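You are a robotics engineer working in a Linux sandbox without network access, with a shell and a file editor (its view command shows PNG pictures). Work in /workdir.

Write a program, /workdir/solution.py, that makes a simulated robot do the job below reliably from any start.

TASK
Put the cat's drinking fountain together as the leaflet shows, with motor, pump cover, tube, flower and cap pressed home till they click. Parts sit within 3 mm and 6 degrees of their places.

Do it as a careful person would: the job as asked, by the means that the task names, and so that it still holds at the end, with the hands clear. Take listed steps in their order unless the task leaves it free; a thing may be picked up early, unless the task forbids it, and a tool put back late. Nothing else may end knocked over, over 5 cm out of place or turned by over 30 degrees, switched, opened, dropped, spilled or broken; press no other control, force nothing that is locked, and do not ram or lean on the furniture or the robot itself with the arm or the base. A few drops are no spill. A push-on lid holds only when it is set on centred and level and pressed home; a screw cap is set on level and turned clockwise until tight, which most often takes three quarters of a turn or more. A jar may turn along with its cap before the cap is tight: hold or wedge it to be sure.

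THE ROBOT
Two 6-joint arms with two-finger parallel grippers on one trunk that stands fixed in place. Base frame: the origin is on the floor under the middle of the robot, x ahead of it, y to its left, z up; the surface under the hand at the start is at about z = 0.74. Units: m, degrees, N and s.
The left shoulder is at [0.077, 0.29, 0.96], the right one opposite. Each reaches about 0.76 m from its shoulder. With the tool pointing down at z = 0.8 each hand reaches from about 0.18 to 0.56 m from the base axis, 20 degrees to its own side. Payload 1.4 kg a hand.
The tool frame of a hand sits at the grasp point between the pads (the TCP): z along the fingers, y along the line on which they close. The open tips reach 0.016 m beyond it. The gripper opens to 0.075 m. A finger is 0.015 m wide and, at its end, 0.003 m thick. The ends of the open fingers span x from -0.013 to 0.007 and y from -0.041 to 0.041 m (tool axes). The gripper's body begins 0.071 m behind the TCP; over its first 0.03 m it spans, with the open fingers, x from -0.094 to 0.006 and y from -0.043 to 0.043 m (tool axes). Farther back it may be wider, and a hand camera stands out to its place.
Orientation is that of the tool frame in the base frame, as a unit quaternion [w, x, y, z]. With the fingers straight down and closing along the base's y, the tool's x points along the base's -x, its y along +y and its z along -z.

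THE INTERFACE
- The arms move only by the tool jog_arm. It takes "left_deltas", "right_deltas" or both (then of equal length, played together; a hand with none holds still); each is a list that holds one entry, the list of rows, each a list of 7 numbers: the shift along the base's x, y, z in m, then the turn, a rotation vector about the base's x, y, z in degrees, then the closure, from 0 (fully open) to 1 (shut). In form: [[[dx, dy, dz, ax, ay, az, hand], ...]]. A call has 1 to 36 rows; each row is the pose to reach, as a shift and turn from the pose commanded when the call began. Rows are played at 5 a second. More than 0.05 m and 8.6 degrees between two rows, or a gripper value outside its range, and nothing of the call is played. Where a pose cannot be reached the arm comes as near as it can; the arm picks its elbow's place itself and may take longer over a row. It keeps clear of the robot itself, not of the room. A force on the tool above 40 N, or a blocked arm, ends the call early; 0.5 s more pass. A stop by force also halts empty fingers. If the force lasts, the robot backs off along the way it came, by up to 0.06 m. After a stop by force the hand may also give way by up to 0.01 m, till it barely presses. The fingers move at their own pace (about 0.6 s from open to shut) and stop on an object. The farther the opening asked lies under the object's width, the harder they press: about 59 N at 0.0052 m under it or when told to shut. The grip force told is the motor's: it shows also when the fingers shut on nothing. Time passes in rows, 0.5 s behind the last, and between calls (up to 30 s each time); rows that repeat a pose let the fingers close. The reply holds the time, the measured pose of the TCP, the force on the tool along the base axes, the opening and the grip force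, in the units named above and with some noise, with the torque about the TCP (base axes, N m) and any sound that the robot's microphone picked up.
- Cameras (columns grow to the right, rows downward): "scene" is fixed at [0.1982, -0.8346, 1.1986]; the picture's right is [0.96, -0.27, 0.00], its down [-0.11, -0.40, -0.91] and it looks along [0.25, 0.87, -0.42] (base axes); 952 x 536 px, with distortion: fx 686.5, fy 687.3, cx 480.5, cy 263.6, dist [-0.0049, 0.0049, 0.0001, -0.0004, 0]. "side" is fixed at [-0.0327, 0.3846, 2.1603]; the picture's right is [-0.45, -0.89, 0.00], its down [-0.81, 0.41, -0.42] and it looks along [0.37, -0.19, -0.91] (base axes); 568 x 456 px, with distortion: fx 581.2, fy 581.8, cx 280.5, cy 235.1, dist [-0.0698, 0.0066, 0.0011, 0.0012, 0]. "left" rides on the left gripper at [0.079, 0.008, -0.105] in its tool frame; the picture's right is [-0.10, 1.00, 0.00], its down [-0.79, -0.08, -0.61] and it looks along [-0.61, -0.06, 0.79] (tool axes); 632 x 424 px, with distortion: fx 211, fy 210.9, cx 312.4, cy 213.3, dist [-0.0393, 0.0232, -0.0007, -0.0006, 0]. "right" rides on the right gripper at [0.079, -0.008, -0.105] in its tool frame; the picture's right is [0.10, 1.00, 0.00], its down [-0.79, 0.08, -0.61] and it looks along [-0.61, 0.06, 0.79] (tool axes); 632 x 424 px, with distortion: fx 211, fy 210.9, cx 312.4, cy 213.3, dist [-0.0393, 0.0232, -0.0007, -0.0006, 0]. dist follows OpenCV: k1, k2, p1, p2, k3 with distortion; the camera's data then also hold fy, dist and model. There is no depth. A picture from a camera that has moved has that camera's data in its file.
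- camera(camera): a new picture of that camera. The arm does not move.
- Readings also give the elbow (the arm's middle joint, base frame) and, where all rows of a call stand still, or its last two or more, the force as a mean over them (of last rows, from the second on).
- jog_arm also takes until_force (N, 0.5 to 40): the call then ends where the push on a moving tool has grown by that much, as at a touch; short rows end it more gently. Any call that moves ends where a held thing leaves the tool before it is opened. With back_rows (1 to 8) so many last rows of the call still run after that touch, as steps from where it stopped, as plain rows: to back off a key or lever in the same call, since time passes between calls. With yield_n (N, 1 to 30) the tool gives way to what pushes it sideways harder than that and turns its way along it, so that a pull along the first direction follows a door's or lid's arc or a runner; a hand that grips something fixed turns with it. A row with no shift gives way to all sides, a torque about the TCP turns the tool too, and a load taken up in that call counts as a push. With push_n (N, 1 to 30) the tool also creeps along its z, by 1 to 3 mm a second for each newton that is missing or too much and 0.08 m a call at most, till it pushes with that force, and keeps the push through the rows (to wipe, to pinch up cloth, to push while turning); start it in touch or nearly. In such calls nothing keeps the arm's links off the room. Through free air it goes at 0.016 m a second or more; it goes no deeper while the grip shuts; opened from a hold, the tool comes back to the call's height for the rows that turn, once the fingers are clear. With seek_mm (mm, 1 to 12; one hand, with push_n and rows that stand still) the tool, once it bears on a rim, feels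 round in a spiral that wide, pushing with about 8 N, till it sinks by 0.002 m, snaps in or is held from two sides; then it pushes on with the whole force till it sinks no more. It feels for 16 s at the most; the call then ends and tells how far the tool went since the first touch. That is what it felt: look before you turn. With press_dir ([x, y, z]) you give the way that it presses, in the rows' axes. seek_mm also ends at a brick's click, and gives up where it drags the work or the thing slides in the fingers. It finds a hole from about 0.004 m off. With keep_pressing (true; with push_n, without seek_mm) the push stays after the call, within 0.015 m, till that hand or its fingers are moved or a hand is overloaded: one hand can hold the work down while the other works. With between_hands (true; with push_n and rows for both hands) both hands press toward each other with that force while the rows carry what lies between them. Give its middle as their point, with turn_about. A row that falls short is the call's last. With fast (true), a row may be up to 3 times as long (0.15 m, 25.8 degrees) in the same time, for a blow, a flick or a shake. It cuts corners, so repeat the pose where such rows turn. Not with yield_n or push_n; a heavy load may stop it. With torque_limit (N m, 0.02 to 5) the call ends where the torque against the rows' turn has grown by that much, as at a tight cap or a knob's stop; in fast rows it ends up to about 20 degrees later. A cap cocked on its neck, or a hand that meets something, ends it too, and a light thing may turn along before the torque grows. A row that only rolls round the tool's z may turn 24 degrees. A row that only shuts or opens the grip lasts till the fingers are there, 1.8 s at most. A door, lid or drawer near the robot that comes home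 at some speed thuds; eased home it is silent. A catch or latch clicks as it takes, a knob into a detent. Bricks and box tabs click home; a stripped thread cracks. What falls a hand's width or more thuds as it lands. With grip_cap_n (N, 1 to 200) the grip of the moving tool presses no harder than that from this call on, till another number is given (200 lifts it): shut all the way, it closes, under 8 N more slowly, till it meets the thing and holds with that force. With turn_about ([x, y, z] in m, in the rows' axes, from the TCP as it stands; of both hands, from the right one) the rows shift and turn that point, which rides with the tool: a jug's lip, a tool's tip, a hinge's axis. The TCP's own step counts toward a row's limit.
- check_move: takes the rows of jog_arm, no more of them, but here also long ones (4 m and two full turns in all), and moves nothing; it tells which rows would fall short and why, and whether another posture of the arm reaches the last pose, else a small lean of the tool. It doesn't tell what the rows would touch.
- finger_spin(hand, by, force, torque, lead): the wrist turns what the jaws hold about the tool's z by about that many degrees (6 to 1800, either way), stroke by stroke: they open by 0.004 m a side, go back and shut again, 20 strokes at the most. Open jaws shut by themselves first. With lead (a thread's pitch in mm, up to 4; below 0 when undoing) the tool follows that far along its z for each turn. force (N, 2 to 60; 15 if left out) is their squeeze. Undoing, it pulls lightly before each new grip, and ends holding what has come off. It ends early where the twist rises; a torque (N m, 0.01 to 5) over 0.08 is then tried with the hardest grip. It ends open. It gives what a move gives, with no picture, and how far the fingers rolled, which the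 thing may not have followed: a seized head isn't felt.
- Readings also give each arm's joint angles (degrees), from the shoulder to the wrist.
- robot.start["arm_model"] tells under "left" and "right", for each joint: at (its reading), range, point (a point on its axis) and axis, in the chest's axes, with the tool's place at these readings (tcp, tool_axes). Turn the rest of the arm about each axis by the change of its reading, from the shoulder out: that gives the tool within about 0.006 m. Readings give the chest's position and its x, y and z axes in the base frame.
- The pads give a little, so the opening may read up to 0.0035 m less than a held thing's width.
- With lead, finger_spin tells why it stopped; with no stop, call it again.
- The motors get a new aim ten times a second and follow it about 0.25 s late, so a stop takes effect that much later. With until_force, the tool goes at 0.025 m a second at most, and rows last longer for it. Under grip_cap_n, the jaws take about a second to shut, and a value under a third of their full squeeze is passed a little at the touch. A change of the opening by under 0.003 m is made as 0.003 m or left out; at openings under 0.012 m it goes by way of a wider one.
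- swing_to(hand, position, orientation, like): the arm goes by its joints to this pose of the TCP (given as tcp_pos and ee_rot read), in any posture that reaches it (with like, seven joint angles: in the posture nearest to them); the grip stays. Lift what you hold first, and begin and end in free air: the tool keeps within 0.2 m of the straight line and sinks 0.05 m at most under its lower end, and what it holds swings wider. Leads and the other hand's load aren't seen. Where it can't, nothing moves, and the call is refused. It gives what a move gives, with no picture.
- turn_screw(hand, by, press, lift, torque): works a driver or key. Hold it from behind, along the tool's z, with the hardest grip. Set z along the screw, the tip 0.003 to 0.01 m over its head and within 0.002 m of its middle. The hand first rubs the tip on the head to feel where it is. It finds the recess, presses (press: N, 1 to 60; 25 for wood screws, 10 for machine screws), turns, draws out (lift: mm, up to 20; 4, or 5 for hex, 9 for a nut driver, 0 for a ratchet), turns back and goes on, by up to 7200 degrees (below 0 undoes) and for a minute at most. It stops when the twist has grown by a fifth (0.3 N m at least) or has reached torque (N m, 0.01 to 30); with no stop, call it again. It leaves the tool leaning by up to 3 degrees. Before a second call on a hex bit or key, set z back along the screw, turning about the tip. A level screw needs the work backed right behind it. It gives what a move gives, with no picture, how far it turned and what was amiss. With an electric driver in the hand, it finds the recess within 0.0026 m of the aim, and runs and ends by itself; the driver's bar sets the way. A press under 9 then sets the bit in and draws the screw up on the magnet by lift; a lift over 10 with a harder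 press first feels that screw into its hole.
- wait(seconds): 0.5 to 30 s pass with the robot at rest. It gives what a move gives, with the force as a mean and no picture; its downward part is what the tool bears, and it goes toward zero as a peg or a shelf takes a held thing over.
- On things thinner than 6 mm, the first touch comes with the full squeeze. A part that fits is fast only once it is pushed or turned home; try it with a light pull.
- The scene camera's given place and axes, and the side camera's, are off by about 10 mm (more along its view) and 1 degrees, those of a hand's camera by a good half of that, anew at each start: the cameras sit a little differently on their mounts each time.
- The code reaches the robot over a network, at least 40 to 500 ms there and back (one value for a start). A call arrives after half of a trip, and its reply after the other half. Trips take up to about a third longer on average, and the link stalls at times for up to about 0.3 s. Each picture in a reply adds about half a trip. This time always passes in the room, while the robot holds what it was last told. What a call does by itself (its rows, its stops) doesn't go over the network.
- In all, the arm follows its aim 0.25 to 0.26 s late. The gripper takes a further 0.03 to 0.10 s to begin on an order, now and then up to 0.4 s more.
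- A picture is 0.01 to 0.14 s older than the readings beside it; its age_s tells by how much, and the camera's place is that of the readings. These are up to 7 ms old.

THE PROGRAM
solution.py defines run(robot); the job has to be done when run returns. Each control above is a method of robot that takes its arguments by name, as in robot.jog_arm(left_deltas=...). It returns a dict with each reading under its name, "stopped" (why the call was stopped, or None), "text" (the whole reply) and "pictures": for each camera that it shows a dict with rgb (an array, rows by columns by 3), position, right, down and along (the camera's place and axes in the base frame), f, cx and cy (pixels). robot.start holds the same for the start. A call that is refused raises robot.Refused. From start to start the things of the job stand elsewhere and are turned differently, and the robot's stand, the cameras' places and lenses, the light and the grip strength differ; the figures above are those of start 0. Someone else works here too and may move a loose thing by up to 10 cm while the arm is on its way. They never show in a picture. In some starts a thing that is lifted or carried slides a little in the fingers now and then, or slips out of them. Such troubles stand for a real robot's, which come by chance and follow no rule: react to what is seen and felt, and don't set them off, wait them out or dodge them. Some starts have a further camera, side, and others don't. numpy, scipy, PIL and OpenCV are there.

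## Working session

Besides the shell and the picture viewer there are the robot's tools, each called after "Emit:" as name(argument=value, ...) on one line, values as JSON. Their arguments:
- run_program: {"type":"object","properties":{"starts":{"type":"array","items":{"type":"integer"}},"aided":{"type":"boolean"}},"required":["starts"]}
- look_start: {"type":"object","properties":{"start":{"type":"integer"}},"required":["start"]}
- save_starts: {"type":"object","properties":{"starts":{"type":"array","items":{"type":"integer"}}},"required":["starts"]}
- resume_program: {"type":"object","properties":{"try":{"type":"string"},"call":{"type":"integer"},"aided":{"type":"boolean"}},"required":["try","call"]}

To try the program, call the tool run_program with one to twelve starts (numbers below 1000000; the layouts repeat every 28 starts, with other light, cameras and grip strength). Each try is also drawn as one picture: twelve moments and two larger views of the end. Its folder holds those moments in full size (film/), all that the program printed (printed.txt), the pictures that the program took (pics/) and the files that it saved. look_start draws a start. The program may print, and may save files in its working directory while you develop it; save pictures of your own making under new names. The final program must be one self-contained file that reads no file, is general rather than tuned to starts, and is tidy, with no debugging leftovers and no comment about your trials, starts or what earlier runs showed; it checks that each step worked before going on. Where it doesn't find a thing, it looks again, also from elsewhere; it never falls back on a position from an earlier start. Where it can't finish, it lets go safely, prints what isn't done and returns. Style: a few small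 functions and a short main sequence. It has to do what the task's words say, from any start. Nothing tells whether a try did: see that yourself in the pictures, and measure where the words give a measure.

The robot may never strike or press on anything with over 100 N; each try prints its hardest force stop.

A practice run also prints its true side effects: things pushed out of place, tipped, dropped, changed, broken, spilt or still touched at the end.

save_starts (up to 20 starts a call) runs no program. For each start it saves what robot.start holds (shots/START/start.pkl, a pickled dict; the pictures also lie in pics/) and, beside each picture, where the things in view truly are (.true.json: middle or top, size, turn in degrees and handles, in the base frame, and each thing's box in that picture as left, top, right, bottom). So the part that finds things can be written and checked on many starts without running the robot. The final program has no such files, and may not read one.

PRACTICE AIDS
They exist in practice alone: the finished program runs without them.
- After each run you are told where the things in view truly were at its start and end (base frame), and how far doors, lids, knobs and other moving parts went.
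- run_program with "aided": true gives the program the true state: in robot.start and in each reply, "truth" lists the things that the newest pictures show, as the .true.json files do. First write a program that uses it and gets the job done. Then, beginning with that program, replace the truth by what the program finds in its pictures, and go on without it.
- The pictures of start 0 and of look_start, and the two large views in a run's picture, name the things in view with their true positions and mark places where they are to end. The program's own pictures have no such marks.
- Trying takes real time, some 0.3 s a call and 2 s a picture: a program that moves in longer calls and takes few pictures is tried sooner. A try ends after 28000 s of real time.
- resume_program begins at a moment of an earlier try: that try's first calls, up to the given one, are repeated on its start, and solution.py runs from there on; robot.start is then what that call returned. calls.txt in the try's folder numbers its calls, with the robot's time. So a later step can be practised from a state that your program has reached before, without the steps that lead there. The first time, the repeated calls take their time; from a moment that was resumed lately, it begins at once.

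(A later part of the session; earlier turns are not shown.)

View /workdir/v/a.png

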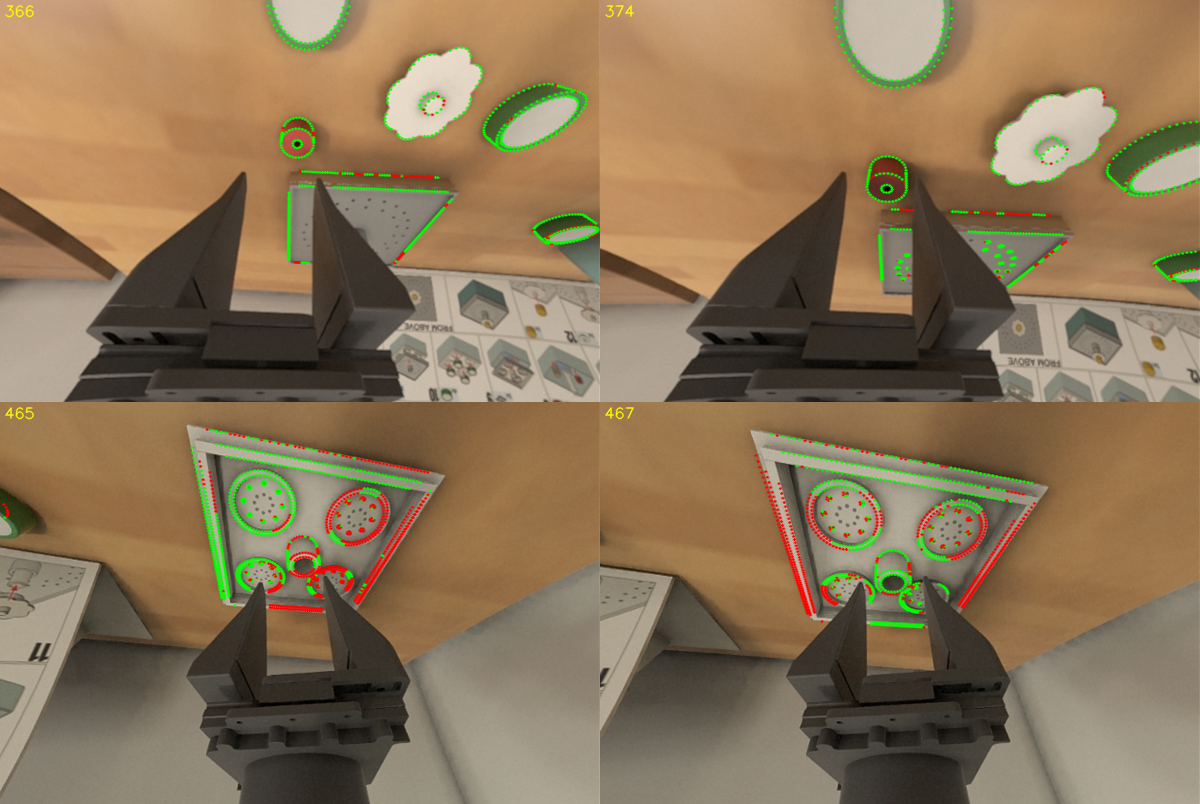

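```bash
cd /workdir; ls; wc -l src/*; ls runs | tail -20; cat solution.py
```

```text
dev
layouts.pkl
ov.py
ov2.py
pics
runs
shots
solution.py
src
src_bak1
start0
v
  101 src/a_geometry.py
  229 src/b_parts.py
  197 src/c_view.py
  108 src/d_find.py
  186 src/e_arm.py
   58 src/f_survey.py
  102 src/g_clear.py
  156 src/h_world.py
  201 src/i_plan.py
  338 src/j_act.py
  110 src/k_main.py
 1786 total
019_start5
020_start10
020_start3
021_start12
021_start4
021_start5
021_start8
022_start10
022_start3
022_start4
022_start5
023_start4
024_start29
024_start37
024_start4
024_start42
024_start44
024_start49
024_start54
024_start55
import sys
sys.path.insert(0,'/workdir/dev')
import wrap
def run(robot): wrap.main(robot)
```

```bash
cd /workdir; cat src/a_geometry* src/b_parts* src/e_arm*
```

```text
"""Put the cat's drinking fountain together, step by step as its leaflet shows.

The hand cameras find each part by colour and outline. The arms' readings are some millimetres
off, so every grasp and every insertion is aimed from pictures that show the part together with
the fingers or with its seat. Lengths are in millimetres and poses are 4 x 4 matrices.
"""
import re
from collections import namedtuple
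from contextlib import suppress
from dataclasses import dataclass
from functools import cache
from itertools import product

import cv2
import numpy as np
from numpy.linalg import inv, norm
from scipy import ndimage
from scipy.optimize import least_squares
from scipy.spatial.distance import cdist
from scipy.spatial.transform import Rotation

TABLE = 740.0


class Trouble(Exception):
    """A step did not work."""


class Blocked(Trouble):
    """A hand has met something on its way."""


class Moved(Trouble):
    """A thing is elsewhere than was planned for."""


# ---------------------------------------------------------------- poses

def shift(x=0.0, y=0.0, z=0.0):
    pose = np.eye(4)
    pose[:3, 3] = x, y, z
    return pose


def turn(axis, degrees):
    """The turn about an axis ('x', 'y' or 'z'), or one for each of many angles."""
    angle = np.radians(degrees)
    i, j = {'x': (1, 2), 'y': (2, 0), 'z': (0, 1)}[axis]
    pose = np.tile(np.eye(4), np.shape(angle) + (1, 1))
    pose[..., i, i] = pose[..., j, j] = np.cos(angle)
    pose[..., j, i], pose[..., i, j] = np.sin(angle), -np.sin(angle)
    return pose


def twist(step):
    """The pose that is shifted by step[:3] and turned by step[3:] (a rotation vector, degrees)."""
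    pose = shift(*step[:3])
    pose[:3, :3] = Rotation.from_rotvec(step[3:], degrees=True).as_matrix()
    return pose


def step_between(start, end):
    """The shift and the turn (a rotation vector, degrees) that lead from one pose to another."""
    rotation = Rotation.from_matrix(end[:3, :3] @ start[:3, :3].T)
    return np.r_[end[:3, 3] - start[:3, 3], rotation.as_rotvec(degrees=True)]


def shifted(poses, by):
    poses = np.array(poses)
    poses[..., :3, 3] += by
    return poses


def raised(poses, by):
    return shifted(poses, [0, 0, by])


def stepped(pose, step):
    """The pose after a shift and a turn about its own origin, both in the base frame."""
    result = shifted(pose, step[:3])
    result[:3, :3] = twist(step)[:3, :3] @ pose[:3, :3]
    return result


def apply(pose, points):
    return points @ np.swapaxes(pose[..., :3, :3], -1, -2) + (pose[:3, 3] if pose.ndim == 2 else pose[..., None, :3, 3])


def unit(vectors):
    return vectors / (norm(vectors, axis=-1, keepdims=True) + 1e-12)


def angle_of(y, x):
    return np.degrees(np.arctan2(y, x))


def pointing(heading, lean):
    """The tool's orientation: fingers down, leaning forward along a heading, closing level."""
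    return turn('z', heading) @ turn('y', 180.0 - np.asarray(lean))


# ---------------------------------------------------------------- the parts

# How a picture changes from inside an edge to outside it (brightness and two hues), on a rim's near and far side.
EITHER, DARKER, LIGHTER, WARMER = (0, 0, 0), (-1, 0, 0), (1, 0, 0), (-.2, 1, 1)
FOOT, TOP, RIDGE, HOLLOW = (EITHER, EITHER), (DARKER, EITHER), (DARKER, DARKER), (LIGHTER, LIGHTER)
# A solid is a ring or a square frame; a rim is an edge that shows in pictures, or a ring of so many dots.
Solid = namedtuple('Solid', 'colour inner outer low high x y square', defaults=(0, 0, False))
Rim = namedtuple('Rim', 'radius height sides x y shape dots', defaults=(0, 0, 'round', 0))


@dataclass(frozen=True, eq=False)
class Kind:
    name: str
    solids: list
    rims: list
    width: float = 0        # across the place where it is gripped
    grip: float = 0         # how far over its foot the fingertips stay
    mouth: float = 0        # height of its foot over the table when it meets its seat
    home: float = 0         # the same when it is home
    proud: float = 4.5      # how far over that it may seem to be once it has gone in
    drop: float = 0         # how far over that it is let go, where the fingers have no room
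    seats: tuple = ((0, 0),)
    faces: tuple = ()       # if it takes a firm push: the heights at which fingertips can press, with their opening
    clicks: bool = False
    turns: tuple = (0,)     # turns about the upright that colour alone does not tell apart

    @property
    def radius(self):
        return max(solid.outer for solid in self.solids)

    @property
    def height(self):
        return max(solid.high for solid in self.solids)

    @property
    def square(self):
        return self.solids[0].square


CORNERS = ((38, 38), (-38, 38), (-38, -38), (38, -38))
BASIN = Kind(
    'basin',
    [Solid('teal', 75.8, 79.5, 0, 69.5, square=True), Solid('teal', 0, 79.5, 0, 8, square=True),
     Solid('teal', 20.6, 24.5, 7, 14.3), Solid('teal', 14.9, 17.9, 7, 16.3, 50), Solid('teal', 0, 2.9, 7, 48, -50)],
    [Rim(79.5, 1.9, FOOT, shape='square'), Rim(77.42, 68.51, (LIGHTER, WARMER), shape='bead'),
     Rim(21.42, 12.76, HOLLOW), Rim(24.4, 14.62, RIDGE), Rim(24.43, 7.99, HOLLOW), Rim(19.96, 8.51, RIDGE),
     Rim(14.7, 16.7, HOLLOW, 50), Rim(17.91, 16.66, RIDGE, 50), Rim(17.21, 7.44, HOLLOW, 50), Rim(14.55, 8.11, RIDGE, 50),
     Rim(2.38, 49.41, RIDGE, -50)],
    width=4, grip=50, turns=(0, 90, 180, 270))
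MOTOR = Kind(
    'motor', [Solid('black', 6.9, 19.78, 0, 24), Solid('black', 6.9, 16.5, 23, 30)],
    [Rim(19.53, .38, HOLLOW), Rim(19.83, 23.53, (EITHER, LIGHTER)), Rim(16.4, 28.96, (DARKER, LIGHTER)), Rim(6.83, 29.16, HOLLOW)],
    width=40, grip=12, mouth=14.5, home=8, faces=((29.5, 20),), clicks=True)
ROTOR = Kind(
    'rotor', [Solid('pale', 0, 11.34, 16.5, 29), Solid('black', 0, 6.04, 0, 17)],
    [Rim(6.02, .23, HOLLOW), Rim(11.48, 18.04, RIDGE), Rim(11.5, 28.74, RIDGE, shape='blades')],
    width=23, grip=20, mouth=38, home=20.5, turns=(0, 15, 30))
COVER = Kind(
    'pump cover', [Solid('grey', 0, 19.87, 0, 22), Solid('grey', 3.2, 5.85, 21, 34)],
    [Rim(19.88, -.06, FOOT), Rim(19.8, 21.37, TOP), Rim(5.88, 22.05, HOLLOW), Rim(5.85, 32.96, TOP), Rim(3.15, 34.11, HOLLOW)],
    width=40, grip=8, mouth=49.5, home=32, faces=((22, 22),), clicks=True)
SLEEVE = Kind(
    'sleeve', [Solid('blue', 20.6, 27.92, 0, 32)],
    [Rim(28.01, .31, FOOT), Rim(27.82, 31.69, TOP), Rim(20.59, 31.92, HOLLOW)],
    width=56, grip=17, mouth=54, home=14.8)
TUBE = Kind(
    'tube', [Solid('pale', 6.3, 9.01, 2, 76), Solid('white', 6.3, 14, 0, 3)],
    [Rim(13.93, .7, RIDGE), Rim(14.07, 2.87, RIDGE), Rim(8.88, 75.14, TOP), Rim(6.06, 76.16, HOLLOW), Rim(7.2, 0, FOOT)],
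    width=18, grip=50, mouth=66, home=54, faces=((3, 22.5), (76, 10)), clicks=True)
CARTRIDGE = Kind(
    'cartridge', [Solid('beige', 0, 13.95, 0, 42)],
    [Rim(13.94, 1.09, FOOT), Rim(13.67, 41.09, TOP)],
    width=28, grip=32, mouth=16.3, home=8, proud=5.5, seats=((50, 0),), faces=((42, 10),))
FLOAT = Kind(
    'float', [Solid('red', 3.6, 12.77, 0, 18)],
    [Rim(12.77, .02, FOOT), Rim(12.78, 17.52, TOP), Rim(3.5, 17.83, HOLLOW)],
    width=26, grip=8, mouth=48, home=8, drop=25, seats=((-50, 0),))
HOLDER = Kind(
    'filter holder',
    [Solid('pale', 70.5, 75.4, 0, 18, square=True), Solid('white', 75, 80, 10.5, 13, square=True),
     Solid('white', 0, 75, 0, 3, square=True), Solid('white', 10, 14, 2, 26.6)]
    + [Solid('white', 21.6, 24.5, 2, 7, x, y) for x, y in CORNERS],
    [Rim(80.21, 13.2, FOOT, shape='square'), Rim(75.54, 18.34, RIDGE, shape='square'), Rim(70.6, 18.35, HOLLOW, shape='square'),
     Rim(9.9, 26.56, HOLLOW), Rim(13.93, 26.19, TOP), Rim(13.67, 2.47, HOLLOW)]
    + [rim._replace(x=x, y=y) for x, y in CORNERS
       for rim in (Rim(21.61, 7.43, HOLLOW), Rim(24.64, 7.37, RIDGE), Rim(14.99, 2.64, HOLLOW, dots=8))],
    width=28, grip=10, mouth=130, home=59)
FILTER = Kind(
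    'filter', [Solid('white', 0, 17.8, 0, 16.7), Solid('green', 17.8, 20.6, 0, 16.6)],
    [Rim(20.55, .73, FOOT), Rim(20.52, 16.56, TOP), Rim(17.8, 16.46, RIDGE)],
    width=42, grip=7, mouth=66.5, home=62, seats=CORNERS)
DISH = Kind(
    'dish',
    [Solid('grey', 78, 80, 0, 21, square=True), Solid('grey', 0, 80, 0, 17.7, square=True),
     Solid('grey', 10, 13.97, 17, 35)],
    [Rim(79.86, 20.43, FOOT, shape='square'), Rim(79.84, .01, FOOT, shape='square'), Rim(10.02, 35.22, HOLLOW), Rim(13.94, 34.58, TOP),
     Rim(50.14, 17.35, HOLLOW, dots=16), Rim(62.17, 17.33, HOLLOW, dots=24)],
    width=28, grip=21, mouth=121, home=72.7, proud=1.7)
FLOWER = Kind(
    'flower', [Solid('white', 0, 26.5, 15, 18.6), Solid('white', 0, 13.24, 0, 16), Solid('white', 0, 5.35, 18, 26.7)],
    [Rim(27.98, 18.29, FOOT, shape='petals'), Rim(5.51, 26.4, TOP), Rim(5.42, 18.85, HOLLOW)],
    width=11, grip=20, mouth=130, home=117.6, faces=((18.6, 17),), clicks=True, turns=(0, 15, 30))
CAP = Kind(
    'cap', [Solid('yellow', 0, 10.75, 0, 15.5)],
    [Rim(10.71, .19, FOOT), Rim(10.68, 15.37, TOP)],
    width=22, grip=4.5, mouth=144, home=136, faces=((15.5, 4),), clicks=True)
STEPS = [MOTOR, ROTOR, COVER, SLEEVE, TUBE, CARTRIDGE, FLOAT, HOLDER] + [FILTER] * 4 + [DISH, FLOWER, CAP]


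@dataclass(eq=False)
class Thing:
    kind: Kind
    pose: np.ndarray        # of the middle of its foot, z along its axis
    failed: tuple = ()      # the arms and the tool's orientations with which it could not be taken
    misses: int = 0         # how many pictures in a row should have shown it and did not

    @property
    def middle(self):
        return apply(self.pose, np.array([0, 0, self.kind.height / 2]))

    @property
    def lying(self):
        return abs(self.pose[2, 2]) < .6

    def edges(self, eye):
        """Its edges, in its own frame, for an eye there: points, directions along and outward, sides."""
        pieces = ([rim_points(rim, eye) for rim in self.kind.rims]
                  + [flank_points(solid, eye) for solid in self.kind.solids])
        points, along, outward, sides = map(np.concatenate, zip(*pieces))
        return points, along, outward, sides * (self.pose[2, 2] > .6)


def spread(solid, flat):
    """How far points (x, y) lie from a solid's axis, in its own sense: round or square."""
    x, y = flat[..., 0] - solid.x, flat[..., 1] - solid.y
    return np.maximum(abs(x), abs(y)) if solid.square else np.hypot(x, y)


def outside(solid, points):
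    """How far points (in the thing's frame) lie outside a solid, taken without its hole."""
    return np.maximum(spread(solid, points) - solid.outer, abs(points[..., 2] - (solid.low + solid.high) / 2)
                      - (solid.high - solid.low) / 2)


def resting(kind, lying=False):
    """The pose of a part that rests on the table with its middle over the origin."""
    if not lying:
        return shift(z=TABLE)
    corners = np.array([(side * solid.outer, 0, z - kind.height / 2) for solid in kind.solids
                        for z in (solid.low, solid.high) for side in (-1, 1)])
    tips = turn('y', np.arange(65, 116))
    depths = apply(tips, corners)[..., 2].min(1)
    return shift(z=TABLE - depths.max()) @ tips[depths.argmax()] @ shift(z=-kind.height / 2)


def hits(solid, points, eye, slack):
    """Which lines of sight from the points to the eye pass through the solid, shrunk by slack."""
    way = eye - points
    way = np.where(abs(way) < 1e-6, 1e-6, way)
    reach = solid.outer - slack
    a = ([solid.x - reach, solid.y - reach, solid.low + slack] - points) / way
    b = ([solid.x + reach, solid.y + reach, solid.high - slack] - points) / way
    first, last = np.maximum(np.minimum(a, b).max(1), 0), np.minimum(np.maximum(a, b).min(1), 1)
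    nearest = (([solid.x, solid.y] - points[:, :2]) * way[:, :2]).sum(1) / (way[:, :2] ** 2).sum(1)
    at_first, at_last, at_nearest = (spread(solid, points + way * t[:, None])
                                     for t in (first, last, np.clip(nearest, first, last)))
    inside_hole = np.maximum(at_first, at_last) < solid.inner + slack if solid.inner else False
    return (last > first) & (solid.square | (at_nearest < reach)) & ~np.asarray(inside_hole)


def rim_points(rim, eye):
    """Points along a rim with their outward directions."""
    radius, spacing = rim.radius, 2.5
    if rim.shape in ('square', 'bead'):
        along = np.arange(10 - radius, radius - 9, spacing)
        outward, sides = np.tile([1.0, 0, 0], (len(along), 1)), 4
        points = np.c_[np.full(len(along), radius), along, 0 * along]
    elif rim.shape == 'petals':
        arc = np.radians(np.arange(-40, 41, 16))
        outward, sides = np.c_[np.cos(arc), np.sin(arc), 0 * arc], 8
        points = 10 * outward + [radius - 10, 0, 0]
    elif rim.shape == 'blades':
        along, face = np.tile([5.5, 7, 8.5, 10], 2), np.repeat([1.0, -1], 4)
        outward, sides = np.c_[0 * face, face, 0 * face], 8
        points = np.c_[along, .7 * face, 0 * face]
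    elif rim.dots:
        arc = np.radians(np.arange(0, 360 * (norm(eye) < 260), 60))
        outward, sides = np.c_[np.cos(arc), np.sin(arc), 0 * arc], rim.dots
        points = (2 if rim.dots > 8 else 1.4) * outward + [radius, 0, 0]
    else:
        outward, sides = np.array([[1.0, 0, 0]]), max(12, int(2 * np.pi * radius / spacing))
        points = radius * outward
    turns = turn('z', np.arange(sides) * 360 / sides)
    points = apply(turns, points).reshape(-1, 3) + [rim.x, rim.y, rim.height]
    outward = apply(turns, outward).reshape(-1, 3)
    along = np.cross([0, 0, 1], outward)
    if rim.shape == 'bead':
        upward = unit(np.cross(along, eye - points))
        points = points + 1.8 * upward * np.sign(upward[:, 2:])
    near = (outward * (eye - points)).sum(1, keepdims=True) > 0
    return points, along, outward, np.where(near, *rim.sides)


def flank_points(solid, eye):
    """Points along the two lines where a round solid's wall turns away from the eye."""
    toward = eye[:2] - [solid.x, solid.y]
    heights = np.arange(solid.low + 2.5, solid.high - 1, 1.8)
    if solid.square or norm(toward) < 1.2 * solid.outer or len(heights) < 4:
        heights = heights[:0]
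    spread_by = np.arccos(min(1, solid.outer / (norm(toward) + 1e-9)))
    arc = np.repeat(np.arctan2(toward[1], toward[0]) + np.array([spread_by, -spread_by]), len(heights))
    outward = np.c_[np.cos(arc), np.sin(arc), 0 * arc]
    points = solid.outer * outward + np.c_[solid.x + 0 * arc, solid.y + 0 * arc, np.tile(heights, 2)]
    return points, 0 * points + [0, 0, 1], outward, 0 * points


def hidden(points, eye, things, owner=None):
    """Which points the things hide from the eye."""
    behind = np.zeros(len(points), bool)
    rays = unit(points - eye)
    for thing in things:
        near = norm(np.cross(rays, thing.middle - eye), axis=1) < 1.5 * thing.kind.radius + thing.kind.height / 2
        if near.any():
            frame = inv(thing.pose)
            for solid in thing.kind.solids:
                behind[near] |= hits(solid, apply(frame, points[near]), apply(frame, eye), .6 if thing is owner else -.5)
    return behind




# ---------------------------------------------------------------- the arms

UPPER_ARM, FOREARM, ELBOW_BEND, WRIST, HAND = 264.0, 252.2, 13.77, 74.0, (44.0, 0.0, 166.3)
JOINT_RANGES = np.array([(-145, 170), (-85, 115), (ELBOW_BEND + 8, 172), (-85, 85), (5, 175), (-115, 115)])
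WIDEST = 75.0
PAD, TIP = 11.0, 16.0       # how far beyond the TCP the fingers take a part, and where they end
# How far an arm's readings may be off: each joint's (degrees), then the place of its base (mm).
ARM_DOUBT = np.array([.5, .6, 1.5, 2, 1.5, 2.5, 12, 4, 5])


def pose_in(reply, hand):
    pose = shift(*1000 * np.array(reply[hand + '_tcp_pos']))
    pose[:3, :3] = Rotation.from_quat(np.roll(reply[hand + '_ee_rot'], -1)).as_matrix()
    return pose


class Arm:
    """One arm. Its poses are true ones: what the pictures show of its readings' error is allowed for."""

    def __init__(self, robot, hand):
        self.robot, self.hand, self.side = robot, hand, 1 if hand == 'left' else -1
        self.base = np.array([60.0, 300 * self.side, 960])
        self.reply, self.opening, self.post = robot.start, WIDEST, None
        self.error, self.error_spread = np.zeros(9), np.diag(ARM_DOUBT ** 2)
        self.mount, self.mount_share = None, -1
        self.lag = np.zeros(3)              # how far the tool has fallen behind its commands since it last moved freely
        self.clicks = 0                     # how many parts were heard to click home, less those that popped out again
        self.held = self.grip = None        # the thing in its fingers, and that thing's pose in the tool's frame

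    def joints(self, poses):
        wrist = apply(poses, -np.array([HAND]))[..., 0, :] - self.base
        swing = angle_of(wrist[..., 1], wrist[..., 0])
        rest = turn('z', -swing) @ poses
        pitch = angle_of(rest[..., 0, 2], rest[..., 2, 2]) % 360
        rest = turn('y', -pitch) @ rest
        out = norm(wrist[..., :2], axis=-1) - 20 - WRIST * np.sin(np.radians(pitch))
        up = wrist[..., 2] - WRIST * np.cos(np.radians(pitch))
        bend = np.arccos(np.clip((out ** 2 + up ** 2 - UPPER_ARM ** 2 - FOREARM ** 2) / (2 * UPPER_ARM * FOREARM), -1, 1))
        shoulder = angle_of(out, up) - angle_of(FOREARM * np.sin(bend), UPPER_ARM + FOREARM * np.cos(bend))
        elbow = np.degrees(bend) + ELBOW_BEND
        return np.stack([-self.side * swing, shoulder, elbow, pitch - shoulder - elbow,
                         90 - self.side * angle_of(-rest[..., 1, 2], rest[..., 2, 2]),
                         -self.side * angle_of(-rest[..., 0, 1], rest[..., 0, 0])], -1)

    def tool_at(self, joints):
        swing, shoulder, elbow, pitch, sway, roll = np.moveaxis(joints, -1, 0)
        return (shift(*self.base) @ turn('z', -self.side * swing) @ shift(x=20) @ turn('y', shoulder) @ shift(z=UPPER_ARM)
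                @ turn('y', elbow - ELBOW_BEND) @ shift(z=FOREARM) @ turn('y', pitch + ELBOW_BEND) @ shift(z=WRIST)
                @ turn('x', self.side * (90 - sway)) @ turn('z', -self.side * roll) @ shift(*HAND))

    def truly(self, reading, error=None):
        return self.pose_for(self.joints(reading), error)

    def pose_for(self, joints, error=None):
        """The tool's true pose at these joint readings."""
        error = self.error if error is None else error
        return shifted(self.tool_at(joints + error[:6]), error[6:])

    def joints_for(self, poses):
        """The joint readings at which the tool truly has these poses."""
        return self.joints(shifted(poses, -self.error[6:])) - self.error[:6]

    def leeway(self, poses):
        """How many degrees the joints stay from their limits, and the elbow from being straight."""
        joints = self.joints_for(poses)
        joints[..., 2] += min(0, self.error[2])
        return np.minimum(joints - JOINT_RANGES[:, 0], JOINT_RANGES[:, 1] - joints).min(-1)

    def distance(self, points):
        return norm((points - self.base - self.error[6:])[..., :2], axis=-1)

    def heading(self, point):
        return angle_of(point[1] - self.base[1], point[0] - self.base[0])

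    def within_reach(self, poses):
        """The poses, drawn in where they are too far out, and with no joint past its end."""
        inward = unit((self.base - poses[..., :3, 3]) * [1, 1, 0])
        options = self.joints_for(np.array([shifted(poses, by * inward) for by in range(0, 120, 3)]))
        bent = options[..., 2:3] + min(0, self.error[2]) > JOINT_RANGES[2, 0]
        return self.pose_for(np.clip(np.take_along_axis(options, bent.argmax(0)[None], 0)[0], *JOINT_RANGES.T))

    def error_effect(self, reading):
        """How each of the nine errors shifts and turns the tool."""
        tool = self.truly(reading)
        return np.transpose([step_between(tool, self.truly(reading, self.error + .01 * way)) / .01 for way in np.eye(9)])

    def doubt(self, reading):
        """How far the tool may be from where it is taken to be, along and about its own axes."""
        effect = np.kron(np.eye(2), reading[:3, :3].T) @ self.error_effect(reading)
        return np.sqrt(np.diag(effect @ self.error_spread @ effect.T)) + np.repeat([1.3, .2], 3)

    def learn(self, reading, seen):
        """Takes in that a picture showed the tool at one pose while it read another."""
        effect = self.error_effect(reading)
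        self.error_spread += np.diag([.03] * 3 + [.08] * 3 + [.7] * 3) ** 2
        noise = np.diag([1, 1, 1, .3, .3, .3]) ** 2
        gain = self.error_spread @ effect.T @ inv(effect @ self.error_spread @ effect.T + noise)
        self.error = self.error + gain @ step_between(self.truly(reading), seen)
        self.error[6:] += step_between(self.truly(reading), seen)[:3]
        self.error_spread -= gain @ effect @ self.error_spread

    @property
    def reading(self):
        return pose_in(self.reply, self.hand)

    @property
    def tool(self):
        return self.truly(self.reading)

    @property
    def width(self):
        return 1000 * self.reply[self.hand + '_width']

    @property
    def push(self):
        """With how many newtons the tool presses down."""
        return self.reply.get(self.hand + '_mean force', self.reply[self.hand + '_ft_force'])[2]

    @property
    def drift(self):
        """How far the joints' give takes the hand outward for each newton with which it presses down."""
        outward = unit((self.tool[:3, 3] - self.base) * [1, 1, 0])
        lever = self.tool[:3, :3] @ np.add(HAND, (0, 0, WRIST + TIP)) @ outward
        return (.25 + lever / 120) * outward

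    @property
    def holds(self):
        return self.held is not None and self.width > 3

    def listen(self, reply):
        heard = ' '.join(re.findall('heard:.*', reply['text']))
        self.clicks += len(re.findall('snap|click', heard)) - heard.count('pop')
        return reply

    def view(self):
        picture = self.listen(self.robot.camera(camera=self.hand))['pictures'][self.hand]
        if self.mount_share < .9 and self.opening == WIDEST:
            self.mount, self.mount_share = max((self.mount, self.mount_share), true_mount(picture, self.reading, self.width),
                                               key=lambda entry: entry[1])
        view = View(picture, self.tool, self.mount, self.width)
        view.arm, view.reading = self, self.reading
        return view

    def move(self, poses, pace=30.0, rest=2, **options):
        """Moves through the poses with at most pace mm a row, and rests there."""
        rows = [self.reading]
        for pose in poses:
            start, step = rows[-1], step_between(rows[-1], self.tool_at(self.joints_for(pose)))
            count = int(max(norm(step[:3]) / pace, norm(step[3:]) / 7)) + 1
            rows += [stepped(start, step * k / count) for k in range(1, count + 1)]
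        rows += rows[-1:] * rest
        for first in range(0, len(rows) - 1, 36):
            deltas = [[*(step_between(rows[first], row) / [1000, 1000, 1000, 1, 1, 1]).tolist(), 1 - self.opening / WIDEST]
                      for row in rows[first + 1:first + 37]]
            self.reply = self.listen(self.robot.jog_arm(**{self.hand + '_deltas': [deltas]}, **options))
            if self.reply['stopped'] or 'meet the other arm' in self.reply['text']:
                self.lag = np.zeros(3)
                raise Trouble(f'the {self.hand} arm was stopped')
        self.lag = self.lag + (rows[-1] - self.reading)[:3, 3]

    def nudge(self, step, pace=10.0):
        self.move([stepped(self.tool, np.r_[step, 0, 0, 0][:6])], pace)

    def rise(self, by):
        self.move([self.within_reach(raised(self.tool, by))], 8)

    def off(self, pose):
        """How far the tool is from a pose; height and turns count less."""
        return norm(step_between(self.tool, pose) * [1, 1, .4, .4, .4, .4])

    def steer(self, pose, within=1.5):
        """Goes to a pose in free air, and makes up for how far the soft joints fall short."""
        for _ in range(5):
            if self.off(pose) < within:
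                return
            self.nudge(step_between(self.tool, pose) * [1, 1, 1, .8, .8, .8])
            if self.push > 14 or norm(self.lag[:2]) > 11:
                raise Blocked(f'the {self.hand} hand met something')
        if self.off(pose) > within + 3:
            raise Trouble(f'the {self.hand} hand does not get there')

    def set_fingers(self, opening, **options):
        self.opening = float(np.clip(opening, 0, WIDEST))
        self.move([], rest=6, **options)
```

```bash
cd /workdir; cat src/j_act* src/k_main*
```

```text
# ---------------------------------------------------------------- moving about

# Poses from which a hand looks at the table: bearing outward, distance from the arm's base, height, lean.
PARKING = (25, 270, 970, 0)
FIRST_TOUR = [PARKING, (-5, 310, 950, 5), (-35, 340, 950, 5), (-30, 490, 970, 22), (-3, 490, 970, 22), (22, 470, 970, 22)]
SECOND_TOUR = [(10, 520, 930, 25), (-15, 520, 930, 25), (-40, 500, 950, 22), (-22, 400, 940, 10), (10, 400, 920, 10),
               (15, 230, 930, -5), (-40, 250, 930, -5)]


def lookout(arm, bearing, distance, height, lean):
    return shift(*arm.base[:2]) @ turn('z', arm.side * bearing) @ shift(distance, 0, height) @ pointing(0, lean)


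def lookouts_on(work, point):
    """Three lookouts, for the nearer arm, round a point."""
    arm = work.nearest(point)
    lean = np.clip((arm.distance(point) - 400) / 8, 0, 25)
    distance = np.clip(arm.distance(point) - 5 * lean, 260, 520)
    return [(arm, (np.clip(arm.side * arm.heading(point) + aside, -45, 30), distance, 940, lean)) for aside in (0, 12, -12)]


def travel(work, arm, goal, post=None):
    """Rises clear of everything and goes to above the goal, swinging where the arm is drawn in."""
    ends = np.array([arm.tool, goal])
    joints = arm.joints_for(arm.within_reach(ends))
    far = arm.distance(ends[:, :3, 3]).argmax()
    via = np.r_[joints[far, 0], joints[1 - far, 1:4], joints[far, 4:]]
    way = arm.pose_for(along_line(np.array([joints[0], via, joints[1]]) * [2, 1.5, 1, 1, 1, 1], 7) / [2, 1.5, 1, 1, 1, 1])
    ground, points = work.ground(arm.held), hand_points(WIDEST)
    if arm.held:
        points = np.r_[points, apply(arm.grip, skin_points(arm.held.kind, 10))]
    for _ in range(2):
        heights = way[:, 2, 3] + ground.lift(apply(way, points))
        way[:, 2, 3] = np.minimum(np.maximum.accumulate(heights), np.maximum.accumulate(heights[::-1])[::-1])
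        way = arm.within_reach(way)
    arm.post = None
    arm.move([way[0], way[0], *way])
    arm.post, arm.lag = post, np.zeros(3)


def park(work, arm):
    if arm.post != 'parked':
        travel(work, arm, lookout(arm, *PARKING), 'parked')


def go(work, arm, goal):
    """Goes to above the goal, with the other arm out of the way."""
    if work.other(arm).post == 'watching':
        park(work, arm)
    park(work, work.other(arm))
    travel(work, arm, goal)


def come_to_watch(work, arm, busy):
    """Brings a free hand to where it sees the fountain from above and aside, clear of the other hand's poses there."""
    middle, others = work.basin.middle, apply(busy, hand_points(WIDEST)).reshape(-1, 3)
    posts = [shift(*middle[:2]) @ turn('z', arm.heading(middle)) @ shift(-back, aside * arm.side, 985) @ pointing(0, 15)
             for back, aside in sorted(product(range(60, 221, 20), (165, 185, 205)), key=sum)]
    arm.opening = WIDEST
    go(work, arm, max(posts, key=lambda post: min(cdist(apply(post, hand_points(WIDEST)), others).min(), 60)))
    arm.move([], rest=4)
    for _ in range(2):
        work.look(arm)
    if norm(work.basin.middle - middle) > 15:
        raise Moved('the basin has been moved')
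    arm.post = 'watching'


def tour(work, lookouts):
    """Yields a view from each lookout, with the fingers wide open."""
    for arm, spot in lookouts:
        go(work, arm, lookout(arm, *spot))
        if arm.opening < WIDEST:
            arm.set_fingers(WIDEST)
        yield arm.view()


def sought(work, anyhow=False):
    kinds = dict.fromkeys(work.missing())
    return [(kind, lying) for kind in kinds for lying in (False, True) if lying == (kind is TUBE) or anyhow and not kind.square]


def survey(work):
    """Finds the table and the parts on it."""
    views = list(tour(work, product(work.arms, FIRST_TOUR)))
    calibrate(work.arms, views)
    for view in views:
        view.tool = view.arm.truly(view.reading)
    work.take_in([sighting for view in views for sighting in sightings(view, sought(work))])
    for view in views:
        view.tool = view.arm.truly(view.reading)
        work.match(view)
    work.table = table_map(views, work.things)
    work.room = room_map(work.table)


def search(work):
    """Looks for the things that are missing: where they were last, then all over the table."""
    near = [spot for thing in work.lost for spot in lookouts_on(work, thing.middle)]
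    found, views = [], tour(work, near + list(product(work.arms, SECOND_TOUR + FIRST_TOUR)))
    while not work.complete() and (view := next(views, None)):
        work.match(view)
        found += sightings(view, sought(work, anyhow=True))
        work.take_in(found, least=.3)
    work.take_in(found)
    work.lost = []


# ---------------------------------------------------------------- taking and leaving parts

# Where a part is tried on its seat, one after the other: along the camera's line of sight and across it.
TRIALS = ((0, 0), (-1.5, 0), (1.5, 0), (0, 1.5), (0, -1.5), (-3, 0), (3, 0), (0, 0))


def home_in(work, arm, goal, within, looks):
    """Steers and looks by turns, till a picture shows the tool at its goal: the joints have play."""
    for _ in range(looks):
        arm.steer(arm.within_reach(goal()), .7 * within)
        work.look(arm)
        if arm.off(arm.within_reach(goal())) < within:
            break


def expect(work, thing):
    if thing not in work.seen:
        work.lose(work.basin if thing in work.fountain else thing)
        raise Trouble(f'the {thing.kind.name} is not where it was')


def close_in(work, arm, thing, grasp, opening):
    """Brings the open fingers round a thing, looking on the way down."""
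    places = {other: other.middle for other in work.things}

    def over(gap):
        if any(other not in work.things or norm(other.middle - place) > 15 for other, place in places.items()):
            raise Moved('something has been moved')
        return raised(thing.pose @ grasp, gap)

    go(work, arm, over(30))
    arm.set_fingers(opening)
    work.look(arm)
    home_in(work, arm, lambda: over(25), 2.5, 4)
    expect(work, thing)
    home_in(work, arm, lambda: over(0), 1.6, 3)


def pick(work, arm, thing, grasp):
    kind = thing.kind
    close_in(work, arm, thing, grasp, kind.width + TAKE)
    grip = inv(arm.tool) @ thing.pose
    arm.set_fingers(0, grip_cap_n=60 if kind.faces else 45 if kind.square else 25)
    if abs(arm.width - kind.width + 1.5) > 4:
        arm.set_fingers(kind.width + TAKE)
        raise Trouble(f'the fingers did not close on the {kind.name}')
    arm.held, arm.grip = thing, shifted(grip, [0, -apply(grip, np.array([0, 0, kind.grip + 7]))[1], 0])
    arm.rise(20)
    work.look(arm)


def foot_height(arm):
    """How high over the table the held part's foot is, or else the fingertips."""
    return (arm.tool @ (arm.grip if arm.held else shift(z=TIP)))[2, 3] - TABLE


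def sink(arm, level, force):
    """Lowers the held part towards a level over the table, till it bears on something. The arm gives under a push."""
    free = min(arm.push, 2)
    for _ in range(30):
        push = max(arm.push - free, 0)
        gap = foot_height(arm) + push / 5 - level
        if gap < -2.5 or push > (force if gap < 4 else max(force, 9)):
            break
        arm.nudge([0, 0, -np.clip(gap / 2, 2.5, 7 if push < 3 else 3.5)], 3)


def unload(arm, lead=np.zeros(3)):
    """Takes the push off the hand, and with it the lead by which it was drawn in."""
    for _ in range(4):
        if arm.push < 4:
            break
        arm.nudge([0, 0, arm.push / 1.8] - .75 * lead, 3)
        lead = lead / 4


def press(work, arm, more=0, force=33):
    """Pushes straight down till the fountain's parts have clicked, and so many more, or with all of that force."""
    lead = np.zeros(3)
    for _ in range(36):
        if work.clicks_due + more <= 0 or arm.push > force:
            break
        before, lead = lead, -arm.drift * (arm.push + 2) * (arm.push > 3)
        arm.nudge(lead - before - [0, 0, 2.5], 3)
    unload(arm, lead)


def release(work, arm, opening):
    """Lets go of the part and draws the fingers up off it."""
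    arm.set_fingers(opening)
    kind, arm.held = arm.held.kind, None
    arm.rise(kind.height - kind.grip + 12)


def put_down(work, arm, places):
    """Stands the held part on the best of the places on the table."""
    thing, place = arm.held, spun_to_suit(work, arm, places)
    go(work, arm, raised(place, 25) @ inv(arm.grip))
    work.look(arm)
    for gap in (25, 6):
        home_in(work, arm, lambda: raised(place, gap) @ inv(arm.grip), 2.5, 2)
    sink(arm, place[2, 3] - TABLE, 3)
    thing.pose = shifted(place, ((arm.tool @ arm.grip)[:3, 3] - place[:3, 3]) * [1, 1, 0])
    unload(arm)
    release(work, arm, thing.kind.width + TAKE)
    work.look(arm)


def let_go(work, arm):
    """Sets down whatever the hand still holds, however that lies in the fingers; it is then to be found anew."""
    thing = arm.held
    arm.move([], rest=5)
    thing.pose = arm.tool @ arm.grip
    if arm.holds:
        lowest = apply(thing.pose, skin_points(thing.kind, 10))[:, 2].min()
        upright = shift(*thing.middle[:2], lowest) @ turn('z', angle_of(thing.pose[1, 0], thing.pose[0, 0]))
        arm.grip, thing.pose = inv(arm.tool) @ upright, upright
        thing.pose = spun_to_suit(work, arm, free_places(work, thing, work.ground(thing)))
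        go(work, arm, raised(thing.pose, 30) @ inv(arm.grip))
        goal = raised(thing.pose, 20) @ inv(arm.grip)
        work.match(arm.view())
        arm.steer(arm.within_reach(goal), 3)
        sink(arm, -5, 4)
        unload(arm)
    work.lose(thing)
    release(work, arm, arm.width + TAKE)


def drag(work, arm, thing, way):
    """Bears on a part with the shut fingers and draws it nearer."""
    close_in(work, arm, thing, dragging_grasp(work, arm, thing), 0)
    start, level = arm.tool, 3 if thing.kind.square else foot_height(arm) - 10
    for _ in range(4):
        sink(arm, level, 7)
        arm.nudge(25 * way, 6)
    thing.pose = shifted(thing.pose, (arm.tool - start)[:3, 3] * [.7, .7, 0])
    arm.nudge(-arm.lag)
    arm.rise(70)
    work.look(arm)


def ease_toward(arm, goal):
    """Moves a wide part only a little toward its goal, and the dish toward its high side: it may lever the tube out."""
    offset = (goal - arm.tool)[:3, 3] * [1, 1, 0]
    tilt = arm.held.pose[:3, 2] * [1, 1, 0] * (arm.held.kind is DISH)
    arm.steer(shifted(goal, 1.3 * unit(offset - 160 * tilt) - offset), .8)


def gap_left(thing):
    """How far a part's foot is over its home, with what its tilt adds on the high side."""
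    radius, level = (thing.kind.radius, .014) if thing.kind.square else (min(thing.kind.radius, 20), .035)
    return thing.pose[2, 3] - TABLE - thing.kind.home + radius * max(norm(thing.pose[2, :2]) - level, 0)


def enter(work, arm, seat):
    """Lowers the held part into its seat (a pose in the basin's frame), trying a little aside where it catches."""
    kind = arm.held.kind
    depth = kind.mouth - kind.home

    def over(height):
        return work.basin.pose @ raised(seat, height) @ inv(arm.grip)

    if kind.square:
        come_to_watch(work, work.other(arm), np.array([over(height) for height in (0, depth / 2, depth + 15)]))
    else:
        park(work, work.other(arm))
    travel(work, arm, over(depth + 15))
    sight = unit((work.look(arm).eye - arm.held.middle) * [1, 1, 0])
    home_in(work, arm, lambda: over(max(depth + 12, 82 - kind.home)), 2, 3)
    expect(work, work.basin)
    gap = depth + 1
    for trial, aside in enumerate(np.dot(TRIALS, [sight, np.cross([0, 0, 1], sight)])):
        with suppress(Blocked):
            if kind.square and gap < depth - 15:
                ease_toward(arm, over(gap + 3))
            else:
                home_in(work, arm, lambda: shifted(over(gap + 3), aside * (gap > depth - 4)), .8, 8)
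        sink(arm, kind.home + kind.drop - 3 * kind.square, 13 if kind is CARTRIDGE else 6)
        unload(arm)
        work.look(arm, pushed=True)
        gap = gap_left(arm.held)
        if gap - kind.drop < min(depth - 2, kind.proud + .25 * trial):
            return
        arm.rise(4)
    raise Trouble(f'the {kind.name} does not go into its seat')


def sits(work, arm, thing):
    """Tells whether a part has stayed in its seat. If not, its pose is that which the picture shows."""
    view, seat = work.look(arm), thing.pose
    match = fit(view, [on_table(thing, 2, 2, 3, 1)], work.things)[thing]
    aside = norm(np.cross(thing.middle - Thing(thing.kind, seat).middle, unit(thing.middle - view.eye)))
    work.check = match, aside, step_between(seat, thing.pose)
    if match.count > 30 and match.share > .6 and (aside > 3 or thing.pose[2, 2] < np.cos(np.radians(5.5))):
        return False
    thing.pose = seat
    return True


def insert(work, arm, seat):
    """Puts the held part in its seat and lets go. The squat ones at the bottom are pressed home in the grip."""
    thing, kind = arm.held, arm.held.kind
    seat = inv(work.basin.pose) @ spun_to_suit(work, arm, work.basin.pose @ seat[None], True)
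    enter(work, arm, seat)
    if kind in (MOTOR, COVER):
        press(work, arm, 1)
    release(work, arm, kind.width + LEAVE)
    thing.pose = work.basin.pose @ seat
    work.loose.remove(thing)
    work.fountain.append(thing)
    if not sits(work, arm, thing) and not kind.clicks:
        work.loose.append(work.fountain.pop())
    elif kind is CARTRIDGE:
        press_on(work, thing)


def press_on(work, thing):
    """Presses on a seated part with the fingertips: pressed in the grip, a tall one may lever a lower one out."""
    arm, grasp, opening = pressing_grasp(work, thing)
    close_in(work, arm, thing, grasp, opening + 8)
    arm.set_fingers(opening)
    if thing.kind.clicks:
        press(work, arm)
    else:
        press(work, arm, 1, 22)
    arm.rise(8)
    arm.set_fingers(opening + 8)
    arm.rise(thing.pose[2, 3] - TABLE + thing.kind.height + 20 - foot_height(arm))


# ---------------------------------------------------------------- the job

def carry(work, thing, barred=None):
    """Makes the next move with a part on its way to its seat, or out of a barred area."""
    move = next_move(work, thing, barred)
    if move is None:
        if barred is not None:
            raise Trouble(f'the {thing.kind.name} is in the way')
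        return fetch(work, thing)
    try:
        pick(work, move.arm, thing, move.grasp)
    except Moved:
        raise
    except Trouble:
        thing.failed += ((move.arm, thing.pose @ move.grasp),)
        raise
    if move.is_seat:
        insert(work, move.arm, move.place)
    else:
        put_down(work, move.arm, move.place[None])


def clear(work, thing, by, margin):
    """Carries the other parts out of the way along which a thing is to be shifted."""
    for _ in range(12):
        if others := [other for other in in_the_way(work, swept(thing, by, margin)) if other is not thing]:
            carry(work, others[0], swept(thing, by, margin + 14))


def fetch(work, thing):
    """Makes room in front of a part that cannot be taken, and drags it nearer if it still cannot."""
    arm = work.nearest(thing.middle)
    way = unit((arm.base - thing.middle) * [1, 1, 0])
    clear(work, thing, (110 if thing.kind.square else 230) * way, max(14, 60 - thing.kind.radius))
    if next_move(work, thing) is None:
        drag(work, arm, thing, way)


def slide_basin(work, by):
    arm, grasp = wall_grasp(work, by)
    close_in(work, arm, work.basin, grasp, 30)
    arm.set_fingers(0, grip_cap_n=40)
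    start = arm.tool
    for _ in range(2):
        arm.nudge((by - (arm.tool - start)[:3, 3]) * [1, 1, 0], 8)
    arm.nudge(-.6 * arm.lag * [1, 1, 0])
    work.basin.pose = shifted(work.basin.pose, (arm.tool - start)[:3, 3] * [1, 1, 0])
    arm.set_fingers(24)
    arm.rise(35)
    work.look(arm)
    expect(work, work.basin)


def set_basin(work):
    """Slides the basin to where the hands reach well into it, moving parts aside first."""
    by = basin_shift(work)
    if by.any():
        clear(work, work.basin, by, 14)
        slide_basin(work, by)
    work.site = work.basin.middle


def advance(work, step):
    """Does the next thing that is needed for a step of the leaflet."""
    kind = STEPS[step]
    search(work)
    things = [thing for thing in work.loose if thing.kind is kind]
    if BASIN in work.missing():
        raise Trouble('the basin is nowhere to be seen')
    if norm(work.basin.middle - work.site) > 30 and step <= STEPS.index(HOLDER):
        set_basin(work)
    elif len(work.fountain) > step + 1:
        press_on(work, [thing for thing in work.fountain if thing.kind.clicks][-1])
    elif things:
        carry(work, things[0])
    else:
        raise Trouble(f'the {kind.name} is nowhere to be seen')


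def free_hands(work):
    for arm in work.arms:
        if arm.held:
            let_go(work, arm)


def fit_part(work, step):
    """Tries till a step's part sits in the fountain and all has clicked. Tells whether it does."""
    for _ in range(14):
        try:
            free_hands(work)
            advance(work, step)
        except Trouble as trouble:
            print('Trying again:', trouble)
        if len(work.fountain) > step + 1 and work.clicks_due <= 0:
            return True
    return False


def run(robot):
    work, done = Workplace(robot), 0
    survey(work)
    while done < len(STEPS) and fit_part(work, done):
        done += 1
    with suppress(Trouble):
        free_hands(work)
        for arm in work.arms:
            park(work, arm)
    print('Not fitted: ' + ', '.join(kind.name for kind in STEPS[done:]) if STEPS[done:] else 'The fountain is put together.')
```

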